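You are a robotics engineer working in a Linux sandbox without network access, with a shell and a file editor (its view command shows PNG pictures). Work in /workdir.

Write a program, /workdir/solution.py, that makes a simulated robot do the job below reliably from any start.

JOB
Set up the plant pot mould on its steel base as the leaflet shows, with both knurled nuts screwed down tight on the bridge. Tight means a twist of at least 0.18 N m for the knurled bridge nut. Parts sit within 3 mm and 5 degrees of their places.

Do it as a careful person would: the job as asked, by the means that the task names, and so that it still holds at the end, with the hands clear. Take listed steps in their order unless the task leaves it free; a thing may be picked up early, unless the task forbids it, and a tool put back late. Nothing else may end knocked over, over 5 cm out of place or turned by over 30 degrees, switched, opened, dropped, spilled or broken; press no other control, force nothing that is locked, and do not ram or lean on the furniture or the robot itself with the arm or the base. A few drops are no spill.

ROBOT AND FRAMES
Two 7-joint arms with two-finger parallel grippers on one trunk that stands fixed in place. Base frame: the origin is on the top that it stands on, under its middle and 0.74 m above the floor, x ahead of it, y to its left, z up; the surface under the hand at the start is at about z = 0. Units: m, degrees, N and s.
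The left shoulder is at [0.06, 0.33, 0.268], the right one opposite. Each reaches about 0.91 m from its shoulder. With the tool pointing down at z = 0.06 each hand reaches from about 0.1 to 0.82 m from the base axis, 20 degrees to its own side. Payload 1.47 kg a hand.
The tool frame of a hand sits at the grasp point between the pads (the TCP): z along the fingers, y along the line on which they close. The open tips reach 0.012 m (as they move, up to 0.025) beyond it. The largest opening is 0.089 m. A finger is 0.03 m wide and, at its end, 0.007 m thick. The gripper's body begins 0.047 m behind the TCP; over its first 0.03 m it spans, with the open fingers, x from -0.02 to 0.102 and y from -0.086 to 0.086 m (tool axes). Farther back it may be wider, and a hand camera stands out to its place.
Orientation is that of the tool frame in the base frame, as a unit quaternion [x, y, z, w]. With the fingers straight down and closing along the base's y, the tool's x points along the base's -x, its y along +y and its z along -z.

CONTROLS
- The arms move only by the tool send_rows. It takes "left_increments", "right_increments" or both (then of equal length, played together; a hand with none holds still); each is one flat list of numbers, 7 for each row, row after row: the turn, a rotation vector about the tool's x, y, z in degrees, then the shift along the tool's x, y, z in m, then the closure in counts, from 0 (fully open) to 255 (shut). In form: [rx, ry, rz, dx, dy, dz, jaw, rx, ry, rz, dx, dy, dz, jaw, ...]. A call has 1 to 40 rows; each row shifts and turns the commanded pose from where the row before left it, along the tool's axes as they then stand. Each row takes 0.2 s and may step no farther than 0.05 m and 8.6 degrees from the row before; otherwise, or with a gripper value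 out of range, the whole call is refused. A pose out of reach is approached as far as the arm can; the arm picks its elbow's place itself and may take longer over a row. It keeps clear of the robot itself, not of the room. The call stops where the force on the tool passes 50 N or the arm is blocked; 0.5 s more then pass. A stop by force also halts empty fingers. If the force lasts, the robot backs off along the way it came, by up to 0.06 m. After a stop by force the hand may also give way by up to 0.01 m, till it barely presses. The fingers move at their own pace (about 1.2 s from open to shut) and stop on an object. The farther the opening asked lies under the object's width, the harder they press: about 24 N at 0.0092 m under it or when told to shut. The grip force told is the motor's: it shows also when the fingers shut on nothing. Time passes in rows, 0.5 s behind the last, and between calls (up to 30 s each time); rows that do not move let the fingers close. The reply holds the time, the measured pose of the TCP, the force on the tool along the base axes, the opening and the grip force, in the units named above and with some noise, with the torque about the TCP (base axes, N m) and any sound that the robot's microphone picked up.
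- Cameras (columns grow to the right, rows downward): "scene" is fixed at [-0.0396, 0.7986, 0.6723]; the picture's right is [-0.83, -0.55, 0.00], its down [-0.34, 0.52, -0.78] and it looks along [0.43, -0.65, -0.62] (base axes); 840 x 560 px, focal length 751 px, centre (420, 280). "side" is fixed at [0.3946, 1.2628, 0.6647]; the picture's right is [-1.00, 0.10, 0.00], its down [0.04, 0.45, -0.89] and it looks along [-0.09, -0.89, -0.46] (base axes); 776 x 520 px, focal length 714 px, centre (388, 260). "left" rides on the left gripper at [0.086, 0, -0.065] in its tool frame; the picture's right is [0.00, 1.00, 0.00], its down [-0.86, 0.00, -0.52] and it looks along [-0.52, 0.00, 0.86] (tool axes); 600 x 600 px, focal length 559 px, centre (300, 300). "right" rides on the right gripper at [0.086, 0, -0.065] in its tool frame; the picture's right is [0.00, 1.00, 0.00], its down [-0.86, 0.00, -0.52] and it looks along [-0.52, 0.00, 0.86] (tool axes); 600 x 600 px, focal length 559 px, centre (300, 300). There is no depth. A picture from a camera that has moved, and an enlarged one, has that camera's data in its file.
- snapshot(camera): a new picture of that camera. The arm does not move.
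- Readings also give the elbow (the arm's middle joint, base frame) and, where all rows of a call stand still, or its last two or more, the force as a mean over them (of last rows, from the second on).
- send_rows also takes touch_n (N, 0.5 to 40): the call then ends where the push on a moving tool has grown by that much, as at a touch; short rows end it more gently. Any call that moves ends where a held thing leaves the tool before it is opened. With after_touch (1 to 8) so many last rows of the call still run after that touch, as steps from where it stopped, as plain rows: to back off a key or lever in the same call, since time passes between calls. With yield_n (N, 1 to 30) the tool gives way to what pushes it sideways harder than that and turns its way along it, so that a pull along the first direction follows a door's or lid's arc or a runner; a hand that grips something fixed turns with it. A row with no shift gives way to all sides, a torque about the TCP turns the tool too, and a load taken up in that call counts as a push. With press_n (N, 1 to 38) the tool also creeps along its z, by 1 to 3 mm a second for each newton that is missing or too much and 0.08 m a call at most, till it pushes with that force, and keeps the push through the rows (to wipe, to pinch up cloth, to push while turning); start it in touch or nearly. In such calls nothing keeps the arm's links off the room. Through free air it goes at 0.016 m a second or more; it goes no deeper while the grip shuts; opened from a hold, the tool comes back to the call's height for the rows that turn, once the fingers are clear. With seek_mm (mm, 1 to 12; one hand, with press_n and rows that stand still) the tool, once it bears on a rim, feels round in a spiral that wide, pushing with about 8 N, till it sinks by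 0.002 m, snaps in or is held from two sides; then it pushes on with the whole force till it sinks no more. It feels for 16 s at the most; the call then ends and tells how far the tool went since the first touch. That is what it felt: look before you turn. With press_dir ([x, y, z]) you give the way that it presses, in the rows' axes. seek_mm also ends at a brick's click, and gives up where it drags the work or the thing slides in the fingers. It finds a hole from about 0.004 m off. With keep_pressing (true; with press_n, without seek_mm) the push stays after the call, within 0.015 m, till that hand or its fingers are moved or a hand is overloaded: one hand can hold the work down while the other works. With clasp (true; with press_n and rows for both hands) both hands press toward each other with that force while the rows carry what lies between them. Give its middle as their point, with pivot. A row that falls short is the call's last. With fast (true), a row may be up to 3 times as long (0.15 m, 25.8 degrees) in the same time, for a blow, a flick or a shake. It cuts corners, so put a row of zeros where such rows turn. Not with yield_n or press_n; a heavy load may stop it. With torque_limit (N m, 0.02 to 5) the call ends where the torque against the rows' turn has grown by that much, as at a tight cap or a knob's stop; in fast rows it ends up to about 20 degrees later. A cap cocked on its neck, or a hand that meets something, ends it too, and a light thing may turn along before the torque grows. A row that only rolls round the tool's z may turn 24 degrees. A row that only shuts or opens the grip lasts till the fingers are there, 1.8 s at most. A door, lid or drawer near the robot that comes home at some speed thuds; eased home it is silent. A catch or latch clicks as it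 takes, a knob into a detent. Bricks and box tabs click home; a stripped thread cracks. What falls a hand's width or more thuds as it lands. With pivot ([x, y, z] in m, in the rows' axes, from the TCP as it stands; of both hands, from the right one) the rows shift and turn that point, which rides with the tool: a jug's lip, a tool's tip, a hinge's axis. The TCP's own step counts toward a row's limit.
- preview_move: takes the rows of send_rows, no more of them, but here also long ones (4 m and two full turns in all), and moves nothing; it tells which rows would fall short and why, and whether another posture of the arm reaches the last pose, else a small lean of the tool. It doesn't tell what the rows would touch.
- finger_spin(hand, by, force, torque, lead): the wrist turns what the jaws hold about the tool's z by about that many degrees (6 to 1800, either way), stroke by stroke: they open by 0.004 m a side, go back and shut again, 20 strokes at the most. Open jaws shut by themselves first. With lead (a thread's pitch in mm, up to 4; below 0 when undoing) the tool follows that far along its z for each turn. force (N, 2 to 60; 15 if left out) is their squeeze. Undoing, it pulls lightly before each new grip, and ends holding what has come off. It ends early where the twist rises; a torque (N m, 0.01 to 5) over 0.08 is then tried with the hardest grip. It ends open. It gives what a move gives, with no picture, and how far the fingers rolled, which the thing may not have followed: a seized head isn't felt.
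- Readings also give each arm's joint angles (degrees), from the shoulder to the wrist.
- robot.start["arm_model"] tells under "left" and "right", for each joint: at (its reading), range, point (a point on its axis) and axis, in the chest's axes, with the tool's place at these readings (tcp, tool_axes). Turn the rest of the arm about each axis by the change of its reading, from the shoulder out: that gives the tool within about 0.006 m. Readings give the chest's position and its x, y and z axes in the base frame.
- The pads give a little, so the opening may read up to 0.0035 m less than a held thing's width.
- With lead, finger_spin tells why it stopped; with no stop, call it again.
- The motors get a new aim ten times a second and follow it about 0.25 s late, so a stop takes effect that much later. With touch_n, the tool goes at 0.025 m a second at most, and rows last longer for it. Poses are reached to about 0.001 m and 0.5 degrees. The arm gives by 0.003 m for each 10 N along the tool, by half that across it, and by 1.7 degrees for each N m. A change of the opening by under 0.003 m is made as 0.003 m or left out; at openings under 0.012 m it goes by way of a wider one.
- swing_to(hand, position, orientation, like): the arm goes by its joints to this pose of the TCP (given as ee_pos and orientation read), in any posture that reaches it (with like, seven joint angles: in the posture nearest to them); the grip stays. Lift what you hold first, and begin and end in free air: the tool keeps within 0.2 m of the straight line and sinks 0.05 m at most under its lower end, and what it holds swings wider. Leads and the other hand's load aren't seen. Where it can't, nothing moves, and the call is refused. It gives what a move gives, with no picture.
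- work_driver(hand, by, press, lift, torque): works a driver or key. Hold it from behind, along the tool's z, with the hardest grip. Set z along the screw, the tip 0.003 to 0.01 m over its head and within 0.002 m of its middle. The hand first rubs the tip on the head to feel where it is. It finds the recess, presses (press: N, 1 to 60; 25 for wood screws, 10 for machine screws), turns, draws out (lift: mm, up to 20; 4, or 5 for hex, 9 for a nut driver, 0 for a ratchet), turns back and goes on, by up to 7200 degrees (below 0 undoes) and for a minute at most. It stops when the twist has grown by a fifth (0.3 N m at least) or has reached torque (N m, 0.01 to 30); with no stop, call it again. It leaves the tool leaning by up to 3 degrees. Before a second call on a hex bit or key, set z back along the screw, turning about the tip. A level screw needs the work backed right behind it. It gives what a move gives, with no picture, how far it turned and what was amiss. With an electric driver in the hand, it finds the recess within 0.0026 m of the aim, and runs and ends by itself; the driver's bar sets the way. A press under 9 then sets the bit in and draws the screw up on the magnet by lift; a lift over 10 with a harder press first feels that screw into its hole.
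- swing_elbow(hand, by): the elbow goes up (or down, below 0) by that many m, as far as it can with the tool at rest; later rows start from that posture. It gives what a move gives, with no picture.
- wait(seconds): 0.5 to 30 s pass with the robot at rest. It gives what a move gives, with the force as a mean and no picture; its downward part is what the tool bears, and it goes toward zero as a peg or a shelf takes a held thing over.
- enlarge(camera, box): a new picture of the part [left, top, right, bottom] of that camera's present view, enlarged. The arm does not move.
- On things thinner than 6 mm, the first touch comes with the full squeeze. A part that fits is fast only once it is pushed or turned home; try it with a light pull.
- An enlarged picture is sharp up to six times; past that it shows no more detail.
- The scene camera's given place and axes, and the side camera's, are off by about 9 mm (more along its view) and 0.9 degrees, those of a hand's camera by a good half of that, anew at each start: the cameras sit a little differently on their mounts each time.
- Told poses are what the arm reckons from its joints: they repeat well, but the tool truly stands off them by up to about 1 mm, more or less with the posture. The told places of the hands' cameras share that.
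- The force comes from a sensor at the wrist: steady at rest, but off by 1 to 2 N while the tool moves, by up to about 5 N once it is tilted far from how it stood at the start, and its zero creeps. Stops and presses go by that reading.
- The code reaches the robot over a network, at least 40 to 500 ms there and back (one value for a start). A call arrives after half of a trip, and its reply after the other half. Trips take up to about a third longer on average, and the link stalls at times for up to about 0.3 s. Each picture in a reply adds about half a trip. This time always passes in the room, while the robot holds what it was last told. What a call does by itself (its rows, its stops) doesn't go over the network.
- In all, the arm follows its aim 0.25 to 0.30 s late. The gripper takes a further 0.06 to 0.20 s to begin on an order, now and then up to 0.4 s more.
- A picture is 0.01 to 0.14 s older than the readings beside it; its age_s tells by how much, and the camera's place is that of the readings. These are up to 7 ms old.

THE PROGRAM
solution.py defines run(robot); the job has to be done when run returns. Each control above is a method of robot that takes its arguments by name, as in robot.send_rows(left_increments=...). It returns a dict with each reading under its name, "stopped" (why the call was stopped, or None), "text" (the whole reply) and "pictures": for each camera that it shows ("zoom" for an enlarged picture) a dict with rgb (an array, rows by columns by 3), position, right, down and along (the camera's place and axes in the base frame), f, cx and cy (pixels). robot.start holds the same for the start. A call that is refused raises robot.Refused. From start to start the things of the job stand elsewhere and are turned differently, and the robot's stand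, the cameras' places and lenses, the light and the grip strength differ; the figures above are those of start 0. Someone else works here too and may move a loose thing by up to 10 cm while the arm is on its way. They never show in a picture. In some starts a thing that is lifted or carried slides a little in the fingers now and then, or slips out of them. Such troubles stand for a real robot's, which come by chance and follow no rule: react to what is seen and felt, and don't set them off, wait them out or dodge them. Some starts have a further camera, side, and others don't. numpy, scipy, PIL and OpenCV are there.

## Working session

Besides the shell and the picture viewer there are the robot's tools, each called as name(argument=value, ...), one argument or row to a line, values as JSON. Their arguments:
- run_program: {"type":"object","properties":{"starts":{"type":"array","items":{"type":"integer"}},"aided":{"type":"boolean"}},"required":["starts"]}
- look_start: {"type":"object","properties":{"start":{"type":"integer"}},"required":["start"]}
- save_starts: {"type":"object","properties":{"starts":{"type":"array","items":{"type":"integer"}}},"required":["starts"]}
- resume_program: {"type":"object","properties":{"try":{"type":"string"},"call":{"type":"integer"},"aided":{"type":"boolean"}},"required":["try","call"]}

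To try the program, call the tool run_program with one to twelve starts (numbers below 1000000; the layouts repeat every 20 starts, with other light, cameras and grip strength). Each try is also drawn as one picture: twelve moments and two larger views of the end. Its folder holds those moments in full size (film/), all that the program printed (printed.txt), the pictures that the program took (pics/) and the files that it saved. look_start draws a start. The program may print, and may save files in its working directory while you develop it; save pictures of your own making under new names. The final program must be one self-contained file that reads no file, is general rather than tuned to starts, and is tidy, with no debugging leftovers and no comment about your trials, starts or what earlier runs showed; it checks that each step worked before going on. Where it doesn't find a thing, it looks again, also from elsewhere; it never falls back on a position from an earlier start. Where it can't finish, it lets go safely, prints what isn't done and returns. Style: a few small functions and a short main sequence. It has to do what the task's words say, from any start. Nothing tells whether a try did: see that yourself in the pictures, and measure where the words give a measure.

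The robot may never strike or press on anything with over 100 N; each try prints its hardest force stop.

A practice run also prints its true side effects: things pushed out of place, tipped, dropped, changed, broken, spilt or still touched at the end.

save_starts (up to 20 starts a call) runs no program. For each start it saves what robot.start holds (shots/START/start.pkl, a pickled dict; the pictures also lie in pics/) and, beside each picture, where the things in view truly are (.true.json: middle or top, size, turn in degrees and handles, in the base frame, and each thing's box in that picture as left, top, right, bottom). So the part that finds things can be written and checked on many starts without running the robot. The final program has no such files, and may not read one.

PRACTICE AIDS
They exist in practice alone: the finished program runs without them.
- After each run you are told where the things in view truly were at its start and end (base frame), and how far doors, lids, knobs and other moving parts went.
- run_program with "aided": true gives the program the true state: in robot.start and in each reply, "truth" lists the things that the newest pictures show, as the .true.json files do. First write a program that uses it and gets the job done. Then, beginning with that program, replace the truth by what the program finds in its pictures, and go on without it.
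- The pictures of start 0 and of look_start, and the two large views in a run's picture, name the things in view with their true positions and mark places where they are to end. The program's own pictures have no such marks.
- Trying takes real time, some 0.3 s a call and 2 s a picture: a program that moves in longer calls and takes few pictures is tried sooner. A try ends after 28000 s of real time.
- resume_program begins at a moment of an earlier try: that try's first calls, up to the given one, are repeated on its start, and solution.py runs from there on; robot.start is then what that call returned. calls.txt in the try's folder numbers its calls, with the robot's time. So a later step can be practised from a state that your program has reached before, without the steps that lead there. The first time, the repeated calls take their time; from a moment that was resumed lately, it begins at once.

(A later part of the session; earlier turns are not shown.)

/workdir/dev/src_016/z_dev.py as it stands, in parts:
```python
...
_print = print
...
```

```bash
cd /workdir && cat src/a_geometry.py src/b_vision.py src/z_dev.py
```

```text
"""Set up the plant pot mould: halves, collar, core and bridge onto the base, then both nuts tight.

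Each part is found by fitting its known outline to the hand cameras' pictures. Poses are 4 x 4
matrices in metres; the outlines of the parts are written in millimetres.
"""
import functools
import itertools

import cv2
import numpy as np
from numpy.linalg import inv, norm
from scipy.linalg import eigh
from scipy.spatial import ConvexHull
from scipy.spatial.transform import Rotation

MM = 0.001


class Trouble(Exception):
    """A step did not work out."""


# ---------------------------------------------------------------- poses

def pose(place=(0, 0, 0), turn=(0, 0, 0)):
    T = np.eye(4)
    T[:3, :3] = cv2.Rodrigues(np.radians(np.array(turn, float)))[0]
    T[:3, 3] = place
    return T


def spin(degrees):
    return pose(turn=(0, 0, degrees))


def rise(height):
    return pose((0, 0, height))


def apply(T, points):
    return np.asarray(points) @ T[:3, :3].T + T[:3, 3]


def turn_of(T):
    return Rotation.from_matrix(T[:3, :3]).as_rotvec(degrees=True)


def tilt_of(T):
    return np.degrees(np.arccos(np.clip(T[2, 2], -1, 1)))


def at_height(T, z):
    return rise(z - T[2, 3]) @ T


def upright(T):
    return pose(T[:3, 3]) @ spin(np.degrees(np.arctan2(T[1, 0] - T[0, 1], T[0, 0] + T[1, 1])))


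def blend(A, B, part):
    """The pose that part of the way from A to B."""
    change = inv(A) @ B
    return A @ pose(change[:3, 3] * part, turn_of(change) * part)


def distance(A, B):
    return norm(A[:3, 3] - B[:3, 3])


DOWN = pose(turn=(0, 180, 0))


# ---------------------------------------------------------------- shapes

def rect(x0, x1, y0, y1, z):
    return [(x0, y0, z), (x1, y0, z), (x1, y1, z), (x0, y1, z)]


def circle(x, z, r, n=16):
    a = np.arange(n) * 2 * np.pi / n
    return np.c_[x + r * np.cos(a), r * np.sin(a), np.full(n, z)]


class Shape:
    """Convex solids, which hide and obstruct, a cloud of points that fills them, and the edges that show."""

    def __init__(self):
        self.solids, self.cones = [], []
        self.cloud, self.points, self.tangents = np.zeros((3, 0, 3))

    def solid(self, *outlines):
        corners = np.vstack(outlines) * MM
        planes = np.unique(ConvexHull(corners).equations.round(6), axis=0)
        ticks = [np.linspace(a + MM, b - MM, min(round((b - a) / 0.005) + 2, 25))
                 for a, b in zip(corners.min(0), corners.max(0))]
        points = np.reshape(np.meshgrid(*ticks), (3, -1)).T
        self.cloud = np.r_[self.cloud, corners, points[(points @ planes[:, :3].T + planes[:, 3]).max(1) < 0]]
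        self.solids.append(planes)
        return self

    def box(self, x0, x1, y0, y1, z0, z1):
        return self.solid(rect(x0, x1, y0, y1, z0), rect(x0, x1, y0, y1, z1))

    def cone(self, x, z0, r0, z1, r1):
        self.cones.append(np.array([x, z0, r0, z1, r1]) * MM)
        return self.solid(circle(x, z0, r0), circle(x, z1, r1))

    def line(self, corners, closed=True, spacing=4):
        corners = np.array(corners, float)
        for a, b in list(zip(corners, np.roll(corners, -1, 0)))[:None if closed else -1]:
            n = max(2, round(norm(b - a) / spacing))
            self._add(a + np.outer((np.arange(n) + 1) / (n + 1), b - a), np.tile((b - a) / norm(b - a), (n, 1)))

    def ring(self, x, z, r, n=12):
        self._add(circle(x, z, r, n), np.roll(circle(0, 0, 1, n), -n // 4, 0))

    def _add(self, points, tangents):
        self.points, self.tangents = np.r_[self.points, points * MM], np.r_[self.tangents, tangents]

    def edges(self, eye):
        """The edge points that can be seen from eye, with the round parts' flanks, and their directions."""
        points, tangents = [self.points], [self.tangents]
        for x, z0, r0, z1, r1 in self.cones:
            away = eye[:2] - (x, 0)
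            spread = np.arccos(np.clip((r0 + (r1 - r0) * (eye[2] - z0) / (z1 - z0)) / norm(away), -1, 1))
            steps = np.linspace(0.15, 0.85, max(2, round((z1 - z0) / 0.003)))[:, None]
            for a in np.arctan2(away[1], away[0]) + np.array([spread, -spread]) if spread > 0.3 else ():
                low, high = (np.array([x + r * np.cos(a), r * np.sin(a), z]) for r, z in ((r0, z0), (r1, z1)))
                points.append(low + steps * (high - low))
                tangents.append(np.tile((high - low) / norm(high - low), (len(steps), 1)))
        points, tangents = np.vstack(points), np.vstack(tangents)
        seen = ~self.hides(points, eye, -0.3 * MM)
        return points[seen], tangents[seen]

    def hides(self, points, eye, margin):
        """Which of the points lie behind a solid."""
        hidden = np.zeros(len(points), bool)
        for planes in self.solids:
            rate = (eye - points) @ planes[:, :3].T + 1e-12
            t = (margin - points @ planes[:, :3].T - planes[:, 3]) / rate
            hidden |= np.where(rate < 0, t, 0).max(1).clip(0) < np.where(rate > 0, t, 1).min(1).clip(None, 1)
        return hidden

    def gaps(self, points):
        """How far at least each point is from the solids; below zero inside."""
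        return np.min([(points @ planes[:, :3].T + planes[:, 3]).max(1) for planes in self.solids], axis=0)

    def join(self, other, T):
        """Take on another shape, which stands at T in this one's frame, with some of its edges."""
        self.solids += [planes @ inv(T) for planes in other.solids]
        self.cloud = np.r_[self.cloud, apply(T, other.cloud)]
        self._add(apply(T, other.points[::3]) / MM, other.tangents[::3] @ T[:3, :3].T)


def base_shape():
    s = Shape().box(-100, 100, -52, 52, 0, 10).cone(0, 10, 5, 20, 5).cone(0, 20.5, 3, 29, 3)
    s.line(rect(-100, 100, -52, 52, 13.9), spacing=6)
    s.line(rect(-100, 100, -52, 52, 0.3), spacing=10)
    s.line(rect(-34.6, 34.6, -38.6, 38.6, 14), spacing=6)
    s.line(rect(-32.6, 32.6, -36.6, 36.6, 12), spacing=8)
    for k in (1, -1):
        s.solid(rect(k * 34.6, k * 100, -52, 52, 14), rect(k * 32.6, k * 100, -52, 52, 12),
                rect(k * 32.6, k * 100, -52, 52, 0))
        s.solid(rect(-100, 100, k * 38.6, k * 52, 14), rect(-100, 100, k * 36.6, k * 52, 12),
                rect(-100, 100, k * 36.6, k * 52, 0))
        s.cone(k * 75, 14, 7, 87.3, 7).cone(k * 75, 88, 4, 106.5, 4)
        s.ring(k * 75, 14, 7)
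        s.ring(k * 75, 87.3, 7)
        s.ring(k * 75, 108, 3)
    return s


def half_shape():
    def outside(x, y, z):
        return [(x, 0, z), (x, y, z), (0, y, z), (-x, y, z), (-x, 0, z)]

    def inside(z):
        return circle(0, z, 18.4 + 0.08 * z, 8)[:5]
    s = Shape().box(-32, 32, 0, 36, 0, 6)
    lower = [inside(6), outside(32, 36, 1), outside(32, 36, 34)]
    upper = [inside(56), outside(29, 33, 34), outside(29, 33, 54), outside(27, 31, 56)]
    for outlines, i in itertools.product((lower, upper), range(4)):
        s.solid(inside(34)[i:i + 2], *(outline[i:i + 2] for outline in outlines))
    for outline in lower + upper:
        s.line(outline, closed=False)
    for k in (1, -1):
        s.line([(k * x, 0, z) for x, z in ((6, 6), (18.9, 6), (22.9, 56), (27, 56))], closed=False)
        s.line([(k * 6, 0, 0), (k * 32, 0, 0), (k * 32, 0, 34)], closed=False)
        for x, y, z0, z1 in ((32, 36, 1, 34), (29, 33, 34, 54), (29, 0, 34, 54)):
            s.line([(k * x, y, z0), (k * x, y, z1)], closed=False)
    return s


def collar_shape():
    s = Shape()
    for z, chamfer in ((1, 0), (15, 16)):
        for x, y, height in ((37, 41, z), (29.4, 33.5, z), (30.5, 34.7, chamfer)):
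            s.line(rect(-x, x, -y, y, height))
    for k in (1, -1):
        s.solid(*(rect(k * 29.4, k * 37, -41, 41, z) for z in (1, 15)), *(rect(k * 30.5, k * 36, -40, 40, z) for z in (0, 16)))
        s.solid(*(rect(-37, 37, k * 33.5, k * 41, z) for z in (1, 15)), *(rect(-36, 36, k * 34.7, k * 40, z) for z in (0, 16)))
        s.box(k * 37, k * 58, -10, 10, 1, 15)
        for z in (1, 15):
            s.line([(k * 37, 10, z), (k * 58, 10, z), (k * 58, -10, z), (k * 37, -10, z)], closed=False)
    return s


def core_shape():
    s = Shape().cone(0, 1, 14.1, 45.8, 18).cone(0, 45.8, 8, 65.4, 8).cone(0, 65.7, 4, 80.5, 4)
    for z, r, n in ((1, 14.1, 24), (45.8, 18, 32), (45.8, 8, 12), (65.4, 8, 16), (80.5, 4, 8), (82, 2.5, 8)):
        s.ring(0, z, r, n)
    return s


def bridge_shape():
    s = Shape().solid(*(rect(-92 + c, 92 - c, c - 12, 12 - c, z) for z, c in ((0, 1), (1, 0), (11, 0), (12, 1))))
    for z, face in ((1, 0), (11, 12)):
        s.line(rect(-92, 92, -12, 12, z), spacing=5)
        for x in (-75, 0, 75):
            s.ring(x, face, 6.6)
    return s


def nut_shape():
    s = Shape().cone(0, 2.6, 14, 12.4, 14).solid(circle(0, 0, 10), circle(0, 14, 12.8))
    for z, r, n in ((2.6, 14, 32), (12.4, 14, 32), (14, 12.8, 16), (13.3, 4.2, 16)):
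        s.ring(0, z, r, n)
    return s


def board_shape():
    """The board's top, with the bridge's two rests and the room that the leaflet behind it may take."""
    s = Shape().box(65, 115, 45, 55, 0, 10).box(65, 115, -55, -45, 0, 10)
    s.solid(rect(180, 210, -300, 400, -9), rect(375, 405, -300, 400, 260))
    s.line(rect(-170, 170, -400, 400, 0), spacing=15)
    return s


def tip_reach(gap):
    """How far the fingertips stand beyond the TCP at this opening."""
    return np.sqrt(0.055 ** 2 - (gap / 2 - 0.0095) ** 2) - 0.0305


def fingers_shape(gap):
    s, g, tip = Shape(), gap / MM / 2, tip_reach(gap) / MM
    for k in (1, -1):
        s.box(-15, 15, k * g, k * (g + 7), tip - 41, tip).box(-8, 8, k * g, k * (g + 14), tip - 41, tip - 8)
        s.box(-14, 14, k * g, k * (g + 17), tip - 60, tip - 35)
        s.solid(rect(-7, 7, k * g, k * (g + 17), tip - 38), rect(-7, 7, k * g, k * (g + 52), tip - 66),
                rect(-7, 7, k * g, k * (g + 45), tip - 90))
    return s


@functools.cache
def hand_shape(gap):
    """The fingers, the gripper's body and its camera."""
    s = fingers_shape(gap).box(-24, 24, -54, 54, -80, -47).box(-56, 32, -54, 54, -200, -80)
    return s.box(30, 110, -13, 13, -110, -62)


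# ---------------------------------------------------------------- seeing

def axes_of(picture):
    return Rotation.from_matrix(np.c_[picture["right"], picture["down"], picture["along"]]).as_matrix()


class View:
    """One picture by a hand's camera."""

    def __init__(self, picture, arm):
        self.arm, self.tool, self.fingers = arm, arm.pose, fingers_shape(arm.gap)
        self.frame = pose(arm.pose[:3, 3])      # the camera's told axes, at the TCP
        self.frame[:3, :3] = axes_of(picture)
        self.focus, self.centre = picture["f"], np.array([picture["cx"], picture["cy"]]) - 0.5
        smooth = cv2.GaussianBlur(picture["rgb"].astype(np.float32), (0, 0), 1.0)
        self.colours = smooth / np.median(smooth[:400], axis=(0, 1))
        self.image = self.colours @ np.float32([[0.3, 0.4, 0.3], [1.5, -1.5, 0], [0, -1.5, 1.5]]).T    # shade and hue
        self.maps = {}

    @property
    def camera(self):
        return self.frame @ self.arm.mount

    def pixels(self, points):
        seen = apply(inv(self.camera), points)
        return seen[..., :2] / seen[..., 2:].clip(0.01) * self.focus + self.centre

    def scale(self, T):
        """Pixels to the metre at T."""
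        return self.focus / distance(self.camera, T)

    def shows(self, points):
        """Which of the points lie in the picture and not behind the fingers."""
        to_tool = inv(self.tool)
        behind = self.fingers.hides(apply(to_tool, points), apply(to_tool, self.camera[:3, 3]), MM)
        return (abs(self.pixels(points) - self.centre) < self.centre - 6).all(1) & ~behind

    def outline(self, shape, T, others=None):
        """Edge points of a shape at T and the edges' normals in the picture; given the other things, only those seen."""
        eye = self.camera[:3, 3]
        points, tangents = shape.edges(apply(inv(T), eye))
        points, tangents = apply(T, points), tangents @ T[:3, :3].T
        if others is not None:
            seen = self.shows(points)
            for other in others:
                seen &= ~other.shape.hides(apply(inv(other.pose), points), apply(inv(other.pose), eye), -0.3 * MM)
            points, tangents = points[seen], tangents[seen]
        along = self.pixels(points + tangents * MM) - self.pixels(points)
        return points, along[:, ::-1] * (1, -1) / (norm(along, axis=1, keepdims=True) + 1e-9)

    def ridges(self, spread):
        """For eight directions, how surely an edge across that direction lies within spread pixels."""
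        if spread not in self.maps:
            dx, dy = (cv2.Sobel(self.image, -1, *order, scale=1 / 8) for order in ((1, 0), (0, 1)))
            slopes = np.array([norm(dx * np.cos(a) + dy * np.sin(a), axis=2) for a in np.arange(8) * np.pi / 8])
            soft = np.array([cv2.blur(slope, (9, 9)) for slope in slopes])
            strength = (slopes - np.maximum(2 * np.roll(slopes, 4, 0), soft) - 0.002).clip(0)
            disc = cv2.getStructuringElement(cv2.MORPH_ELLIPSE, (2 * spread + 1,) * 2)
            self.maps[spread] = np.array([cv2.blur(cv2.dilate(s / (s + 0.006), disc), (spread + 1 | 1,) * 2)
                                          for s in strength.astype(np.float32)])
        return self.maps[spread]

    def tint(self, colour):
        """How well each pixel suits a colour."""
        if colour not in self.maps:
            r, g, b = np.moveaxis(np.log((self.colours + 0.2) / 1.2), 2, 0)
            grey = 0.22 - np.maximum(abs(r - g), abs(b - g))
            suits = {"pink": np.minimum(r - g - 0.2, b - g + 0.08), "blue": b - r - 0.25,
                     "brass": np.minimum(r - b - 0.3, g - b - 0.15), "dark": np.minimum(grey, -0.15 - g),
                     "white": np.minimum(grey, g + 0.05), "any": np.ones_like(g)}[colour]
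            self.maps[colour] = (0.5 + suits / 0.1).clip(0, 1)
        return self.maps[colour]

    def near(self, colour, points):
        """Which of the points have the colour around them in the picture."""
        size = round(0.07 * self.scale(pose(points.mean(0))))
        around = cv2.blur(self.tint(colour).astype(np.float32), (size, size))
        return cv2.remap(around, self.pixels(points)[None].astype(np.float32), None, cv2.INTER_NEAREST)[0] > 0.05

    def rate(self, thing, T, shifts, spread, others=None):
        """How well the thing, at T moved by each of the shifts, explains the picture: from 0 to 1."""
        def mean_of(maps, layers, points, unseen):
            u, v = np.moveaxis(self.pixels(points + shifts[:, None]).round().astype(int), 2, 0)
            inside = (np.minimum(u, v) >= 0) & (u < maps.shape[2]) & (v < maps.shape[1])
            return np.where(inside, maps[layers, v * inside, u * inside], unseen).sum(1) / (len(points) + 1)
        points, normals = self.outline(thing.shape, T, others)
        some = slice(None, None, len(points) // 90 + 1)
        layers = np.round(np.arctan2(normals[some, 1], normals[some, 0]) * 8 / np.pi).astype(int) % 8
        rating = mean_of(self.ridges(max(1, round(spread * self.scale(T)))), layers, points[some], 0.2)
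        if others is None and thing.colour != "any":
            rating *= mean_of(self.tint(thing.colour)[None], 0, apply(T, thing.body), 0.5)
        return rating

    def colour_share(self, thing, T, others):
        """How much of what should be seen of a thing at T has its colour."""
        points, eye = apply(T, thing.body), self.camera[:3, 3]
        seen = self.shows(points)
        for other in others:
            seen &= ~other.shape.hides(apply(inv(other.pose), points), apply(inv(other.pose), eye), 0)
        u, v = self.pixels(points[seen]).astype(int).T
        return min(1, (self.tint(thing.colour)[v, u].sum() + 1) / (0.6 * len(u) + 1))

    def offsets(self, points, normals, reach):
        """How many pixels along its normal the likeliest edge lies from each point, and how strong it is."""
        steps = np.arange(-reach - 4.5, reach + 4.6, 0.5)
        across = self.pixels(points)[:, None] + steps[:, None] * normals[:, None]
        along = normals[:, None, ::-1] * (1, -1)
        profile = np.mean([cv2.remap(self.image, (across + k * along).astype(np.float32), None, cv2.INTER_CUBIC,
                                     borderMode=cv2.BORDER_REPLICATE) for k in (-3, -1.5, 0, 1.5, 3)], axis=0)
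        slope = norm(profile[:, 2:] - profile[:, :-2], axis=2)
        a, b, c, steps = slope[:, 6:-8], slope[:, 7:-7], slope[:, 8:-6], steps[8:-8]
        sharp = ((b > a) & (b >= c)) * (b - np.minimum(slope[:, :-14], slope[:, 14:])).clip(0)
        best = np.arange(len(points)), (sharp / (sharp + 0.05) * np.exp(-(steps / reach) ** 2)).argmax(1)
        a, b, c, sharp = a[best], b[best], c[best], sharp[best]
        return steps[best[1]] + 0.25 * (a - c) / np.minimum(a - 2 * b + c, -1e-9) * (sharp > 0), sharp

    def matches(self, shape, T, reach, others):
        """Seen edge points of a shape at T, each with its offset in pixels, its weight and d offset / d point."""
        points, normals = self.outline(shape, T, others)
        if not len(points):
            return points, np.zeros(0), np.zeros(0), points
        reach = max(2.0, reach * self.scale(T))
        offsets, strength = self.offsets(points, normals, reach)
        weights = strength ** 2 / (strength ** 2 + 0.02 ** 2) / (1 + (3 * offsets / reach) ** 2) ** 2
        rates = np.transpose([((self.pixels(points + 1e-5 * e) - self.pixels(points)) * normals).sum(1) / 1e-5
                              for e in np.eye(3)])
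        return points, offsets, weights, rates


def twist_rates(frame, points, rates):
    """How the points' offsets change as they shift (m) and turn (degrees) with a frame, in its own axes."""
    return np.c_[rates @ frame[:3, :3], np.radians(np.cross(points - frame[:3, 3], rates)) @ frame[:3, :3]]


def twist_of(T):
    return np.r_[T[:3, 3], turn_of(T)]


def fit(views, shape, expected, leeway, others=(), reach=2 * MM, pivot=np.eye(4)):
    """Refine a pose till the shape's edges lie on those of the views.

    leeway is how far it may well lie from the expected pose: three shifts (mm) and three turns of the pivot.
    Also gives the share of the edges that agree, in the direction in which the fewest do.
    """
    frame, stiffness = expected @ pivot, 1 / np.square(np.multiply(leeway, (MM, MM, MM, 1, 1, 1)))
    for reach in np.geomspace(reach, MM, 10):
        H, g = np.diag(stiffness), -stiffness * twist_of(inv(expected @ pivot) @ frame)
        agreeing, seen = np.eye(2), 2 * np.eye(2)
        for view in views:
            points, offsets, weights, rates = view.matches(shape, frame @ inv(pivot), reach, others)
            across = rates[:, :2] / norm(rates[:, :2], axis=1, keepdims=True).clip(1e-9)
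            agreeing, seen = agreeing + across.T * (weights > 0.2) @ across, seen + across.T @ across
            J = twist_rates(frame, points, rates)
            weights = weights / (2 + 0.3 * norm(rates * MM, axis=1) ** 2)      # neighbours share their errors
            H, g = H + J.T * weights @ J, g + J.T * weights @ offsets
        step = np.linalg.solve(H, g)
        frame = frame @ pose(step[:3], step[3:])
    return frame @ inv(pivot), eigh(agreeing, seen)[0][0]


def grid(reach, step, axes=np.eye(3)[:2]):
    """Shifts along two axes, up to reach either way."""
    ticks = [np.arange(-r, r + step / 2, step) for r in np.broadcast_to(reach, 2)]
    return np.array(list(itertools.product(*ticks))) @ axes


def best_of(views, thing, poses, shifts, step, others=None, favour=1):
    """The best rating of these poses under these shifts, and its pose."""
    ratings = np.array([sum(view.rate(thing, T, shifts, step / 2, others) for view in views) for T in poses]) * favour
    turn, shift = np.unravel_index(ratings.argmax(), ratings.shape)
    return ratings.max(), pose(shifts[shift]) @ poses[turn]


def scan(view, thing, middle, reach, step=5 * MM):
    """Where an upright thing may stand within reach of a point, as (rating, pose)."""
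    patches = np.ceil(np.broadcast_to(reach, 2) / 0.05).astype(int)
    shifts, found = grid(reach / patches, step), []
    for patch in np.ndindex(*patches):
        T = pose((*middle + reach * ((2 * np.array(patch) + 1) / patches - 1), thing.levels[0]))
        places = apply(T, shifts + (0, 0, thing.body[:, 2].mean()))
        likely = shifts[view.shows(places) & view.near(thing.colour, places)]
        if len(likely):
            found += [best_of([view], thing, [T @ spin(yaw)], likely, step) for yaw in thing.yaws]
    return found


def leading(found, count):
    """The best few of (rating, pose, ...), no two of them much the same."""
    kept = []
    for option in sorted(found, key=lambda option: -option[0]):
        if len(kept) < count and all(distance(option[1], k[1]) > 0.01 or norm(option[1] - k[1]) > 0.6
                                     or option[2:] != k[2:] for k in kept):
            kept.append(option)
    return kept


def sharpen(view, thing, T, others):
    """The best pose close to T, in steps of a millimetre, at one of the heights at which the thing may rest."""
    turns = np.linspace(-0.75, 0.75, 7) * thing.yaws.step if len(thing.yaws) > 1 else [0]
    ray = apply(T, thing.body.mean(0)) - view.camera[:3, 3]
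    options = []
    for level in thing.levels:
        if abs(level - T[2, 3]) < 0.022:
            poses = [pose(ray / ray[2] * (level - T[2, 3])) @ upright(T) @ spin(a) for a in turns]
            rating, best = best_of([view], thing, poses, grid(6 * MM, MM), MM, others)
            options.append((rating * (1 if level == thing.levels[0] else 0.93), best))
    return max(options, key=lambda option: option[0], default=(0, T))[1]


def settle(view, thing, T, others):
    """How well the thing suits the view near T, and its pose there."""
    resting = at_height(T, min(thing.levels, key=lambda level: abs(level - T[2, 3])))
    still = fit([view], thing.shape, resting, [0.5, 0.5, 0.5, 0.3, 0.3, 0.3], others)
    moved = fit([view], thing.shape, sharpen(view, thing, T, others), [3, 3, 0.7, 0.7, 0.7, 3], others)
    T, share = still if still[1] > moved[1] - 0.05 else moved
    return share * view.colour_share(thing, T, others), T


def in_hand(view, part, grasp, others):
    """How a held part lies in the fingers, in which it may have slid or swung: the tool's pose in its frame."""
    swings = [view.tool @ pose((0, 0, 0.015), (0, a, 0)) @ rise(-0.015) @ inv(grasp) for a in range(-24, 25, 3)]
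    slides = grid(0.012, MM, view.tool[:3, [0, 2]].T)
    favour = 1 - 0.004 * abs(np.arange(-24, 25, 3))[:, None] - 5 * norm(slides, axis=1)
    slid = best_of([view], part, swings, slides, MM, others, favour)[1]
    still = fit([view], part.shape, view.tool @ inv(grasp), [0.7, 0.5, 0.4, 0.3, 0.5, 0.3], others, pivot=grasp)
    moved = fit([view], part.shape, slid, [2, 0.5, 2, 0.3, 3, 0.3], others, pivot=grasp)
    T, share = still if still[1] > moved[1] - 0.05 else moved
    if share < 0.3:
        raise Trouble(f"the {part.name} can't be made out in the fingers")
    return inv(T) @ view.tool


# ---- dev logging
import pickle as _pk, time as _time, functools as _ft
np.set_printoptions(precision=2, suppress=True, linewidth=200)
_LOG = open("log.txt", "w")
_state = {"n": 0, "clock": 0, "t0": _time.time(), "calls": 0}
_print = print
def _log(*a):
    _print(f"[{_state['clock']:.0f}s {_time.time() - _state['t0']:.0f}r]", *a, file=_LOG, flush=True)
def print(*a):
    _log("## SAY", *a)
    _print(f"[{_state['clock']:.0f}s]", *a)
_K = np.array([1000, 1000, 1000, 1, 1, 1])
def _f(T):
    u = upright(T)
    return f"{(T[:3, 3] * 1000).round(1)} yaw {turn_of(u)[2]:.1f} tilt {turn_of(T @ inv(u))[:2].round(2)}"
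_vi = View.__init__
def _vinit(self, picture, arm):
    _vi(self, picture, arm); _state["n"] += 1; self.n = _state["n"]; self.rgb = picture["rgb"]; self.im = self.rgb[:, :, ::-1].copy(); self.k = 0
    _log(f"view {self.n} {arm.side} tool {_f(arm.pose @ DOWN)} gap {arm.gap * 1000:.1f}")
    _pk.dump(dict(picture={k: v for k, v in picture.items() if k != "rgb"}, png=cv2.imencode(".png", self.im)[1], tool=arm.pose, gap=arm.gap, side=arm.side, mount=arm.mount), open(f"v{self.n:03d}.pkl", "wb"))
    cv2.imwrite(f"v{self.n:03d}.jpg", self.im)
View.__init__ = _vinit
_FITS = []
def _mark(v, thing, T, others, **more):
    P, off, w, _ = v.matches(thing.shape, T, MM, others)
    col = [(0, 255, 0), (0, 255, 255), (255, 255, 0), (255, 0, 255)][v.k % 4]; v.k += 1
    for u, wi in zip(v.pixels(P), w):
        cv2.circle(v.im, tuple((u * 16).round().astype(int)), 20, col if wi > 0.2 else (0, 0, 255), -1, cv2.LINE_AA, 4)
    cv2.imwrite(f"v{v.n:03d}.jpg", v.im)
    _FITS.append(dict(view=v.n, name=thing.name, T=T, others=[(o.name, o.pose) for o in others], solids=len(thing.shape.solids), **more))
    _pk.dump(_FITS, open("fits.pkl", "wb"))
_fit = fit
def fit(views, shape, expected, leeway, others=(), reach=2 * MM, pivot=np.eye(4)):
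    T, share = _fit(views, shape, expected, leeway, others, reach, pivot)
    _log(f"      fit v{views[-1].n} {_f(T)} share {share:.2f} moved {twist_of(inv(expected) @ T) * _K}")
    return T, share
_settle = settle
def settle(view, thing, T, others):
    q, U = _settle(view, thing, T, others)
    _log(f"   settle v{view.n} {thing.name} q {q:.2f} {_f(U)} by {(twist_of(inv(T) @ U) * _K).round(1)}")
    if q > 0.25: _mark(view, thing, U, others, expected=T, q=q)
    return q, U
_find = find
def find(bench, thing, *a):
    r = _find(bench, thing, *a)
    _log("#  find", thing.name, _f(thing.pose) if r else "NOT FOUND")
    return r
_in_hand = in_hand
def in_hand(view, part, grasp, others):
    g = _in_hand(view, part, grasp, others)
    _log("#  hold", f"v{view.n}", part.name, (twist_of(g @ inv(_state.get("nominal", grasp))) * _K).round(1), "in tool", (twist_of(inv(g) @ _state.get("nominal", grasp)) * _K).round(1))
    _mark(view, part, view.tool @ inv(g), others, expected=view.tool @ inv(grasp), held=True)
    return g
_take = Arm.take
def _tk(self, part, grasp):
    _state["nominal"] = grasp; _log("## take", part.name, self.side); _take(self, part, grasp)
Arm.take = _tk
_insert = insert
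def insert(bench, arm, nudge):
    r = _insert(bench, arm, nudge)
    arm.load.pose = arm.pose @ inv(arm.grasp)
    _log("## in", arm.load.name, r, nudge, (twist_of(bench.nearest_seat(arm.load)[2]) * _K).round(1))
    if not r: _print("insert failed", arm.load.name, nudge)
    return r
_ns = Bench.nearest_seat
def _nsw(self, part):
    r = _ns(self, part)
    if distance(r[2], np.eye(4)) < 0.02: _log("#  seat error", part.name, (twist_of(r[2]) * _K).round(1))
    return r
Bench.nearest_seat = _nsw
_cal = calibrate
def calibrate(bench, arm):
    m = arm.mount; _cal(bench, arm); _log("## mount", arm.side, (twist_of(inv(m) @ arm.mount) * _K).round(2))
_read = Arm.read
def _rd(self, reply):
    _state["clock"] = reply["clock"]; s = self.side
    T = pose(reply[s + "_ee_pos"]); T[:3, :3] = Rotation.from_quat(reply[s + "_orientation"]).as_matrix()
    extra = [l for l in reply["text"].splitlines() if not l.startswith(("clock", "left_", "right_", "chest")) and "joints allow" not in l]
    _log(f"  {s} at {_f(T @ DOWN)} F {np.array(reply[s + '_contact_force'])} gap {reply[s + '_finger_gap'] * 1000:.1f} J {np.round(reply[s + '_joint angles']).astype(int).tolist()} {str(extra)[:300] if extra else ''}")
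    return _read(self, reply)
Arm.read = _rd
```

```bash
cd /workdir && grep -n "## in\|## take\|## SAY" runs/016_start4/log.txt runs/016_start18/log.txt runs/016_start9/log.txt runs/016_start16/log.txt | cut -c1-170
```

```text
runs/016_start4/log.txt:455:[233s 388r] ## take half left
runs/016_start4/log.txt:489:[256s 455r] ## in half True (0, 0) [ 0.2  0.2 -0.4 -0.  -0.1  0.2]
runs/016_start4/log.txt:517:[284s 503r] ## take half right
runs/016_start4/log.txt:552:[310s 570r] ## in half True (0, 0) [ 0.2 -0.3 -0.4  0.   0.2  0.2]
runs/016_start4/log.txt:579:[336s 613r] ## SAY Looking again: the collar isn't where it was.
runs/016_start4/log.txt:685:[405s 723r] ## take collar left
runs/016_start4/log.txt:710:[426s 767r] ## in collar False (0, 0) [-0.1 -0.8 19.3 -0.  -0.1 -0.3]
runs/016_start4/log.txt:733:[439s 800r] ## in collar False (0, 0) [ 0.  -0.7 18.8  0.1 -0.  -0.1]
runs/016_start4/log.txt:756:[453s 835r] ## in collar False (1.5, 0) [ 1.3 -0.9 19.7 -0.1  0.   0.1]
runs/016_start4/log.txt:779:[467s 868r] ## in collar False (-1.5, 0) [-1.1 -0.6 19.  -0.1 -0.1 -0.1]
runs/016_start4/log.txt:802:[482s 903r] ## in collar True (0, 1.5) [ 0.3  0.5  0.1 -0.1 -0.  -0.1]
runs/016_start4/log.txt:830:[512s 949r] ## take core right
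runs/016_start4/log.txt:865:[540s 1007r] ## in core True (0, 0) [ 0.7  0.7 -0.7  0.2 -0.4  0.2]
runs/016_start4/log.txt:893:[568s 1055r] ## take bridge left
runs/016_start4/log.txt:918:[588s 1107r] ## in bridge True (0, 0) [ 0.1 -0.4  0.2 -0.   0.2  0.1]
runs/016_start4/log.txt:946:[617s 1152r] ## take nut right
runs/016_start4/log.txt:973:[640s 1213r] ## in nut True (0, 0) [ 0.5 -0.2  5.7 -0.1  0.   0. ]
runs/016_start4/log.txt:1018:[808s 1402r] ## take nut right
runs/016_start4/log.txt:1032:[821s 1415r] ## SAY Looking again: the base isn't where it was.
runs/016_start4/log.txt:1102:[909s 1481r] ## take nut right
runs/016_start4/log.txt:1130:[936s 1510r] ## in nut True (0, 0) [ 1.   0.3  6.8 -0.1  0.1 -0. ]
runs/016_start4/log.txt:1164:[1156s 1731r] ## SAY The mould is set up.
runs/016_start18/log.txt:515:[241s 409r] ## take half left
runs/016_start18/log.txt:549:[264s 472r] ## in half True (0, 0) [ 0.   0.3 -1.2  0.2 -0.1  0.2]
runs/016_start18/log.txt:577:[292s 519r] ## take half right
runs/016_start18/log.txt:612:[318s 599r] ## in half True (0, 0) [ 0.2 -0.6 -0.8  0.  -0.1 -0.1]
runs/016_start18/log.txt:640:[348s 645r] ## take collar left
runs/016_start18/log.txt:665:[370s 698r] ## in collar True (0, 0) [-0.4  0.3 -1.  -0.1  0.2  0.2]
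runs/016_start18/log.txt:693:[397s 739r] ## take core right
runs/016_start18/log.txt:728:[425s 810r] ## in core True (0, 0) [ 0.8  0.2 -1.3  0.1 -0.2  0.1]
runs/016_start18/log.txt:756:[453s 859r] ## take bridge right
runs/016_start18/log.txt:782:[474s 912r] ## in bridge False (0, 0) [ 0.7  0.5 15.7  0.1 -0.4 -0.2]
runs/016_start18/log.txt:805:[487s 947r] ## in bridge False (0, 0) [ 0.5  0.7 15.1 -0.  -0.3 -0.1]
runs/016_start18/log.txt:828:[499s 982r] ## in bridge False (1.5, 0) [ 1.8  0.9 17.   0.1 -0.1 -0.1]
runs/016_start18/log.txt:851:[513s 1024r] ## in bridge True (-1.5, 0) [ 0.3  0.4 -0.5  0.  -0.2 -0.1]
runs/016_start18/log.txt:879:[542s 1070r] ## take nut right
runs/016_start18/log.txt:906:[563s 1126r] ## in nut True (0, 0) [ 0.7 -0.4  4.6 -0.2 -0.2  0.2]
runs/016_start18/log.txt:951:[729s 1367r] ## take nut right
runs/016_start18/log.txt:979:[754s 1394r] ## in nut True (0, 0) [ 0.5 -0.1  5.4 -0.1 -0.  -0.1]
runs/016_start18/log.txt:1012:[919s 1534r] ## SAY The mould is set up.
runs/016_start9/log.txt:514:[250s 400r] ## take half left
runs/016_start9/log.txt:548:[276s 471r] ## in half True (0, 0) [-0.5  0.4 -0.7  0.1  0.  -0.3]
runs/016_start9/log.txt:576:[306s 524r] ## take half right
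runs/016_start9/log.txt:582:[316s 548r] ## SAY Looking again: the half isn't in the fingers.
runs/016_start9/log.txt:712:[388s 682r] ## take half left
runs/016_start9/log.txt:746:[413s 750r] ## in half True (0, 0) [ 0.5 -0.  -0.8 -0.1 -0.1 -0.1]
runs/016_start9/log.txt:773:[442s 795r] ## take collar left
runs/016_start9/log.txt:798:[465s 852r] ## in collar True (0, 0) [ 0.3 -0.7 -0.7 -0.  -0.1 -0.2]
runs/016_start9/log.txt:826:[494s 902r] ## take core right
runs/016_start9/log.txt:861:[523s 968r] ## in core True (0, 0) [ 0.4  0.3 -0.8 -0.1 -0.1 -0.1]
runs/016_start9/log.txt:889:[553s 1014r] ## take bridge left
runs/016_start9/log.txt:914:[572s 1063r] ## in bridge False (0, 0) [-0.3 -0.  15.2  0.3 -0.1 -0.1]
runs/016_start9/log.txt:937:[587s 1102r] ## in bridge True (0, 0) [ 0.2  0.5 -0.7  0.1 -0.5  0.1]
runs/016_start9/log.txt:965:[619s 1146r] ## take nut right
runs/016_start9/log.txt:993:[645s 1219r] ## in nut True (0, 0) [ 0.6  0.2  5.  -0.   0.  -0. ]
runs/016_start9/log.txt:1040:[844s 1440r] ## take nut right
runs/016_start9/log.txt:1067:[869s 1465r] ## in nut True (0, 0) [-0.3 -0.4  5.   0.1  0.2 -0.2]
runs/016_start9/log.txt:1100:[1045s 1625r] ## SAY The mould is set up.
runs/016_start16/log.txt:328:[147s 230r] ## take half left
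runs/016_start16/log.txt:362:[170s 289r] ## in half True (0, 0) [-0.1  0.2 -0.7  0.1  0.   0.1]
runs/016_start16/log.txt:389:[193s 328r] ## take half left
runs/016_start16/log.txt:423:[215s 393r] ## in half True (0, 0) [ 0.4  0.1 -0.7  0.1  0.   0.1]
runs/016_start16/log.txt:450:[240s 438r] ## take collar left
runs/016_start16/log.txt:475:[258s 481r] ## in collar False (0, 0) [-1.1  0.3 18.4  0.   0.1  0. ]
runs/016_start16/log.txt:498:[272s 518r] ## in collar True (0, 0) [-0.2  0.5 -0.3  0.1  0.2  0. ]
runs/016_start16/log.txt:526:[297s 561r] ## take core right
runs/016_start16/log.txt:561:[323s 624r] ## in core True (0, 0) [ 0.2 -0.1 -0.9  0.  -0.1 -0.1]
runs/016_start16/log.txt:589:[350s 669r] ## take bridge left
runs/016_start16/log.txt:614:[368s 722r] ## in bridge True (0, 0) [-1.2 -0.2  0.2 -0.   0.3 -0.1]
runs/016_start16/log.txt:642:[394s 763r] ## take nut right
runs/016_start16/log.txt:670:[419s 833r] ## in nut True (0, 0) [ 0.9  0.1  6.4  0.4  0.5 -0.2]
runs/016_start16/log.txt:716:[586s 1233r] ## take nut left
runs/016_start16/log.txt:743:[606s 1283r] ## in nut True (0, 0) [ 0.3 -0.1  7.3 -0.1 -0.1 -0. ]
runs/016_start16/log.txt:776:[780s 1448r] ## SAY The mould is set up.
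```

```bash
cd /workdir && awk '/## take bridge/{f=1} f&&/## take nut/{exit} f' runs/016_start18/log.txt | grep -v "      fit" | cut -c1-260 | head -90
```

```text
[453s 859r] ## take bridge right
[455s 863r]   right at [464.2  75.   45.1] yaw -88.9 tilt [0.16 0.  ] F [ 0.1 -0.5  0.4] gap 24.0 J [44, 33, 1, 104, 0, 44, -46] 
[457s 872r]   left at [509.5 331.4 330. ] yaw -179.9 tilt [0.23 0.  ] F [ 1.   0.1 -0.3] gap 88.7 J [-1, -6, 1, 107, 0, 79, 0] 
[459s 878r]   right at [463.8  74.9 170.6] yaw -88.9 tilt [0.16 0.  ] F [ 0.3 -0.4 -0.7] gap 24.0 J [46, 22, -1, 98, 0, 60, -46] 
[462s 882r]   right at [331.2 131.9 171.5] yaw -88.9 tilt [-0.32 -0.65] F [ 0.3 -0.5 -0.5] gap 24.0 J [55, 16, 5, 107, -2, 58, -30] 
[464s 887r]   right at [195.8 148.6 169.1] yaw -89.0 tilt [-0.31 -1.62] F [ 0.3 -0.6 -0.3] gap 24.0 J [64, 9, 12, 116, -4, 55, -13] 
[465s 890r]   right at [196.1 148.9 170. ] yaw -89.0 tilt [-0.31 -1.62] F [ 0.1 -0.7 -0.4] gap 24.0 J [64, 9, 12, 116, -4, 55, -14] 
[465s 891r] view 50 right tool [196.1 148.9 170. ] yaw -89.0 tilt [-0.31 -1.62] gap 24.0
[465s 892r] #  hold v50 bridge [ 0.6 -0.1  2.8 -0.  -0.   0. ] in tool [-0.6 -0.1  2.7  0.  -0.   0. ]
[465s 892r]    settle v50 base q 0.53 [236.5 147.7   8.8] yaw 91.0 tilt [-0.2  -1.78] by [-0.1  0.1  0.1 -0.  -0.1  0. ]
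[468s 897r]   right at [232.2 150.  152.9] yaw -89.0 tilt [-0.31 -1.62] F [ 0.1 -0.6 -0.5] gap 24.0 J [61, 12, 10, 115, -5, 53, -17] 
[470s 899r]   right at [232.  149.9 152.8] yaw -89.0 tilt [-0.31 -1.62] F [ 0.1 -0.6 -0.6] gap 24.0 J [61, 12, 10, 115, -5, 53, -17] 
[470s 901r] view 51 right tool [232.  149.9 152.8] yaw -89.0 tilt [-0.31 -1.62] gap 24.0
[470s 901r] #  hold v51 bridge [ 0.6 -0.1  2.7 -0.  -0.   0. ] in tool [-0.6 -0.1  2.7  0.  -0.   0. ]
[470s 901r]    settle v51 base q 0.50 [236.6 147.9   8.9] yaw 91.1 tilt [-0.3  -1.68] by [ 0.2 -0.   0.   0.1  0.1  0.1]
[472s 905r]   right at [231.9 149.8 150.3] yaw -89.2 tilt [-0.23 -1.54] F [ 0.1 -0.9 -0.4] gap 24.0 J [61, 12, 10, 115, -5, 52, -17] 
[474s 912r]   right at [232.3 149.6 140.7] yaw -89.0 tilt [ 0.18 -1.62] F [ 0.2 -1.6  0. ] gap 24.0 J [61, 13, 10, 116, -5, 50, -17] ["stopped in row 8 (right hand): the force on the tool changed by as much as was asked; the commanded pose now lies on the row'
[474s 912r] #  seat error bridge [ 0.7  0.5 15.7  0.1 -0.4 -0.2]
[474s 912r] ## in bridge False (0, 0) [ 0.7  0.5 15.7  0.1 -0.4 -0.2]
[475s 916r]   right at [231.9 150.4 174.2] yaw -89.0 tilt [-0.23 -1.7 ] F [ 0.4 -0.6 -0.5] gap 24.0 J [61, 11, 11, 113, -4, 56, -17] 
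[476s 919r]   right at [196.3 150.  172. ] yaw -89.0 tilt [-0.23 -1.7 ] F [ 0.4 -0.9 -0.4] gap 24.0 J [63, 9, 13, 116, -4, 55, -13] 
[478s 922r]   right at [196.6 150.  172. ] yaw -89.0 tilt [-0.23 -1.7 ] F [ 0.2 -0.8 -0.5] gap 24.0 J [63, 9, 12, 116, -4, 55, -13] 
[478s 923r] view 52 right tool [196.6 150.  172. ] yaw -89.0 tilt [-0.23 -1.7 ] gap 24.0
[478s 923r] #  hold v52 bridge [ 0.6 -0.1  2.7 -0.  -0.1 -0. ] in tool [-0.6 -0.1  2.7  0.  -0.1 -0. ]
[478s 924r]    settle v52 base q 0.51 [236.5 147.8   8.9] yaw 91.1 tilt [-0.24 -1.73] by [-0.1  0.1  0.  -0.1 -0.1 -0. ]
[481s 932r]   right at [231.8 149.7 152.2] yaw -89.0 tilt [-0.23 -1.7 ] F [ 0.3 -0.6 -0.4] gap 24.0 J [60, 12, 11, 115, -5, 53, -17] 
[482s 935r]   right at [231.6 149.9 152.4] yaw -89.0 tilt [-0.23 -1.7 ] F [ 0.1 -0.7 -0.2] gap 24.0 J [60, 12, 11, 115, -5, 53, -17] 
[482s 936r] view 53 right tool [231.6 149.9 152.4] yaw -89.0 tilt [-0.23 -1.7 ] gap 24.0
[482s 936r] #  hold v53 bridge [ 0.6 -0.1  2.7 -0.  -0.1 -0. ] in tool [-0.6 -0.1  2.7  0.  -0.1 -0. ]
[482s 937r]    settle v53 base q 0.51 [236.6 147.9   8.9] yaw 91.2 tilt [-0.28 -1.67] by [ 0.1 -0.   0.   0.1  0.   0.1]
[484s 941r]   right at [231.7 150.2 149.6] yaw -89.0 tilt [-0.23 -1.7 ] F [ 0.3 -0.7 -0.2] gap 24.0 J [60, 12, 11, 115, -5, 52, -17] 
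[487s 947r]   right at [232.1 149.4 140.1] yaw -89.0 tilt [ 0.1 -1.7] F [ 0.4 -1.5 -0.5] gap 24.0 J [60, 13, 11, 116, -5, 50, -16] ["stopped in row 8 (right hand): the force on the tool changed by as much as was asked; the commanded pose now lies on the row's 
[487s 947r] #  seat error bridge [ 0.5  0.7 15.1 -0.  -0.3 -0.1]
[487s 947r] ## in bridge False (0, 0) [ 0.5  0.7 15.1 -0.  -0.3 -0.1]
[488s 951r]   right at [232.2 150.1 175.2] yaw -89.0 tilt [-0.07 -1.7 ] F [ 0.3 -0.8 -0.4] gap 24.0 J [60, 10, 12, 113, -4, 56, -17] 
[489s 955r]   right at [196.2 149.3 172.8] yaw -89.0 tilt [-0.07 -1.7 ] F [ 0.4 -0.6 -0.3] gap 24.0 J [62, 9, 14, 116, -4, 55, -13] 
[490s 957r]   right at [196.3 149.5 172.7] yaw -89.0 tilt [-0.07 -1.7 ] F [ 0.2 -0.6 -0.4] gap 24.0 J [62, 9, 14, 116, -4, 55, -13] 
[490s 958r] view 54 right tool [196.3 149.5 172.7] yaw -89.0 tilt [-0.07 -1.7 ] gap 24.0
[490s 959r] #  hold v54 bridge [ 0.6 -0.1  2.7 -0.  -0.1 -0.1] in tool [-0.6 -0.1  2.7  0.  -0.1 -0.1]
[490s 959r]    settle v54 base q 0.49 [236.5 147.7   8.9] yaw 91.1 tilt [-0.21 -1.71] by [-0.1  0.1 -0.  -0.  -0.1 -0. ]
[494s 967r]   right at [232.3 149.6 152.7] yaw -89.0 tilt [-0.07 -1.54] F [ 0.2 -0.5 -0.3] gap 24.0 J [59, 12, 12, 115, -5, 53, -17] 
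[495s 970r]   right at [231.9 149.6 152.8] yaw -89.0 tilt [-0.07 -1.54] F [ 0.1 -0.7 -0.4] gap 24.0 J [59, 12, 12, 115, -5, 53, -17] 
[495s 971r] view 55 right tool [231.9 149.6 152.8] yaw -89.0 tilt [-0.07 -1.54] gap 24.0
[495s 971r] #  hold v55 bridge [ 0.6 -0.   2.7 -0.  -0.1 -0.1] in tool [-0.6 -0.   2.7  0.  -0.1 -0.1]
[495s 972r]    settle v55 base q 0.49 [236.6 147.9   8.8] yaw 91.1 tilt [-0.27 -1.65] by [ 0.2 -0.1 -0.1  0.1  0.1  0. ]
[497s 976r]   right at [231.7 152.2 150.2] yaw -89.0 tilt [-0.07 -1.54] F [ 0.3 -0.8 -0.5] gap 24.0 J [60, 13, 12, 115, -5, 52, -16] 
[499s 982r]   right at [231.9 150.8 141.9] yaw -89.0 tilt [-0.07 -1.54] F [ 0.1 -2.2  0.3] gap 24.0 J [59, 13, 12, 116, -6, 51, -16] ["stopped in row 7 (right hand): the force on the tool changed by as much as was asked; the commanded pose now lies on the row'
[499s 982r] #  seat error bridge [ 1.8  0.9 17.   0.1 -0.1 -0.1]
[499s 982r] ## in bridge False (1.5, 0) [ 1.8  0.9 17.   0.1 -0.1 -0.1]
[500s 986r]   right at [232.1 151.4 174.1] yaw -89.0 tilt [-0.07 -1.54] F [ 0.1 -0.8  0. ] gap 24.0 J [59, 11, 13, 113, -5, 56, -17] 
[501s 989r]   right at [196.5 149.4 172.3] yaw -89.0 tilt [-0.07 -1.7 ] F [ 0.6 -0.8 -0.3] gap 24.0 J [61, 9, 14, 116, -5, 55, -13] 
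[502s 992r]   right at [196.6 149.5 172.2] yaw -89.0 tilt [-0.07 -1.54] F [ 0.2 -0.7 -0.4] gap 24.0 J [61, 9, 14, 116, -5, 55, -13] 
[502s 993r] view 56 right tool [196.6 149.5 172.2] yaw -89.0 tilt [-0.07 -1.54] gap 24.0
[502s 994r] #  hold v56 bridge [ 0.6 -0.   2.7 -0.  -0.1 -0.1] in tool [-0.6 -0.   2.7  0.  -0.1 -0.1]
[502s 994r]    settle v56 base q 0.52 [236.5 147.8   8.9] yaw 91.1 tilt [-0.21 -1.71] by [-0.1  0.   0.1 -0.1 -0.1 -0.1]
[506s 1003r]   right at [231.5 149.5 152.5] yaw -89.0 tilt [-0.07 -1.54] F [ 0.2 -0.8 -0.4] gap 24.0 J [59, 12, 13, 115, -5, 52, -16] 
[507s 1006r]   right at [231.6 149.4 152.2] yaw -89.0 tilt [-0.07 -1.54] F [ 0.3 -0.9 -0.4] gap 24.0 J [59, 12, 13, 115, -5, 52, -16] 
[507s 1007r] view 57 right tool [231.6 149.4 152.2] yaw -89.0 tilt [-0.07 -1.54] gap 24.0
[507s 1007r] #  hold v57 bridge [ 0.6 -0.   2.7 -0.  -0.1 -0.1] in tool [-0.6 -0.   2.7  0.  -0.1 -0.1]
[507s 1008r]    settle v57 base q 0.53 [236.5 148.    8.9] yaw 91.1 tilt [-0.27 -1.64] by [ 0.1 -0.  -0.   0.1  0.1  0.1]
[509s 1011r]   right at [231.9 148.4 150. ] yaw -89.0 tilt [-0.07 -1.7 ] F [ 0.3 -0.8 -0.5] gap 24.0 J [59, 12, 13, 116, -5, 52, -16] 
[513s 1024r]   right at [232.8 149.3 124.5] yaw -89.0 tilt [ 0.01 -1.62] F [ 0.3 -0.9  0.6] gap 24.0 J [58, 15, 13, 117, -6, 48, -16] ["stopped in row 16 (right hand): the force on the tool changed by as much as was asked; the commanded pose now lies on the ro
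[513s 1024r] #  seat error bridge [ 0.3  0.4 -0.5  0.  -0.2 -0.1]
[513s 1024r] ## in bridge True (-1.5, 0) [ 0.3  0.4 -0.5  0.  -0.2 -0.1]
[515s 1027r]   right at [232.8 148.4 124.4] yaw -89.0 tilt [ 0.1 -1.7] F [ 0.3 -0.4  0.3] gap 37.5 J [58, 14, 13, 117, -6, 48, -16] 
[517s 1030r]   right at [232.7 148.3 164.4] yaw -89.0 tilt [ 0.1 -1.7] F [ 0.3 -0.8  0.3] gap 37.5 J [58, 11, 14, 115, -5, 54, -17] 
[518s 1031r]   right at [232.8 148.3 164.2] yaw -89.0 tilt [ 0.1 -1.7] F [ 0.3 -0.9  0.2] gap 37.5 J [58, 11, 14, 115, -5, 54, -17] 
[518s 1032r] view 58 right tool [232.8 148.3 164.2] yaw -89.0 tilt [ 0.1 -1.7] gap 37.5
[518s 1033r]    settle v58 base q 0.53 [236.5 147.8   9. ] yaw 91.1 tilt [-0.29 -1.72] by [-0.1  0.   0.1 -0.1  0.   0. ]
[518s 1033r]    settle v58 bridge q 0.56 [232.9 148.5  96.8] yaw 91.1 tilt [-0.05 -1.67] by [-0.2  0.7  0.4 -0.  -0.   0. ]
[518s 1033r] #  seat error bridge [ 0.3  1.  -0.1  0.1 -0.2 -0.1]
[521s 1039r]   left at [361.6 544.3 329.7] yaw -145.0 tilt [-0.26 -0.32] F [ 0.4 -0.3 -0.1] gap 88.7 J [-34, -21, -1, 121, 0, 80, 0] 
[523s 1041r]   right at [232.6 148.  270.3] yaw -89.0 tilt [ 0.1 -1.7] F [ 0.5 -0.8  0.3] gap 37.5 J [57, 6, 14, 104, -3, 70, -18] 
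[525s 1045r]   right at [369.7 -15.4 269.9] yaw -119.9 tilt [-0.2  -0.11] F [ 0.3 -0.7  0.3] gap 37.5 J [43, -7, 3, 117, 0, 69, -15] 
[527s 1047r]   right at [370.8 -17.7 269.8] yaw -120.0 tilt [-0.2  -0.11] F [ 0.3 -0.7  0.2] gap 42.5 J [43, -7, 2, 118, 0, 69, -15] 
[528s 1049r]   right at [370.7 -17.5 269.9] yaw -119.9 tilt [-0.2  -0.11] F [ 0.5 -0.8  0.2] gap 42.5 J [43, -7, 2, 118, 0, 69, -15] 
[528s 1050r] view 59 right tool [370.7 -17.5 269.9] yaw -119.9 tilt [-0.2  -0.11] gap 42.5
[528s 1051r]    settle v59 nut q 0.54 [370.8 -17.8   9.1] yaw -0.0 tilt [-0.    0.03] by [ 0.  -0.4  0.1  0.  -0.  -0. ]
[538s 1064r]   right at [370.5 -17.4  57.5] yaw -119.9 tilt [-0.1  -0.06] F [ 0.4 -0.8  0. ] gap 42.5 J [42, 11, 4, 135, -2, 34, -14] 
[539s 1065r]   right at [370.4 -17.4  57.6] yaw -119.9 tilt [-0.1  -0.06] F [ 0.5 -0.8  0.1] gap 42.5 J [42, 11, 4, 135, -2, 34, -14] 
[539s 1066r] view 60 right tool [370.4 -17.4  57.6] yaw -119.9 tilt [-0.1  -0.06] gap 42.5
[539s 1067r]    settle v60 nut q 0.72 [370.8 -17.7   9.1] yaw -0.0 tilt [-0.01  0.03] by [ 0.   0.1 -0.1 -0.   0.  -0. ]
[542s 1070r]   right at [370.5 -17.3  35.6] yaw -119.9 tilt [-0.1  -0.06] F [ 0.4 -0.7  0.1] gap 42.5 J [42, 15, 4, 135, -2, 30, -13] 
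```

```bash
cd /workdir && cat build.sh; sed -n 185,192p runs/016_start4/calls.txt | cut -c1-200; sed -n 217,224p runs/016_start18/calls.txt | cut -c1-200; ls dev
```

```text
#!/bin/bash
cd /workdir
cat src/a_geometry.py src/b_vision.py src/c_arm.py src/d_task.py > solution.py
if [ "$1" != final ]; then cat src/z_dev.py >> solution.py; fi
if [ -n "$2" ]; then cat "$2" >> solution.py; fi
python3 -m py_compile solution.py && wc -l solution.py
185 420.1 s send_rows
186 421.3 s wait
187 421.5 s snapshot
188 423.4 s send_rows
189 425.5 s send_rows
190 427.3 s send_rows
191 428.3 s send_rows
192 429.5 s wait
217 468.4 s send_rows
218 469.6 s wait
219 469.8 s snapshot
220 471.6 s send_rows
221 473.9 s send_rows
222 475.1 s send_rows
223 476.4 s send_rows
224 477.6 s wait
a.png
b.png
b1.png
b2.png
dims.py
dims2.py
exp_nut.py
fixL.npy
geo.py
lib0.py
m0.png
m1.png
mont.py
o1.txt
o2.txt
off.py
src_012
src_015
src_016
t1.py
t10.py
t11.py
t12.py
t2.py
t3.py
t4.py
t5.py
t6.py
t7.py
t8.py
t9.py
v1.py
z1.py
z2.py
z3.py
z4.py
z5.py
```

```bash
cd /workdir && cat > dev/exp_seek.py <<'EOF'


def run(robot):
    s = robot.start
    side = "left" if s["left_gripper_force"] > 10 else "right"
    def show(r, tag):
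        _print(tag, r["clock"], np.round(np.array(r[side + "_ee_pos"]) * 1000, 1), r[side + "_contact_force"], r[side + "_finger_gap"], r["stopped"],
               [l for l in r["text"].splitlines() if not l.startswith(("clock", "left_", "right_", "chest"))])
    show(s, "start")
    r = robot.send_rows(**{side + "_increments": [0, 0, 0, 0, 0, 0, 255] * 2}, press_n=10, seek_mm=3)
    show(r, "seek")
    r = robot.wait(seconds=0.5)
    show(r, "wait")
    r = robot.send_rows(**{side + "_increments": [0, 0, 0, 0, 0, 0.002, 255] * 12}, touch_n=6)
    show(r, "lower")
EOF
./build.sh dev dev/exp_seek.py
```

```text
1137 solution.py
```

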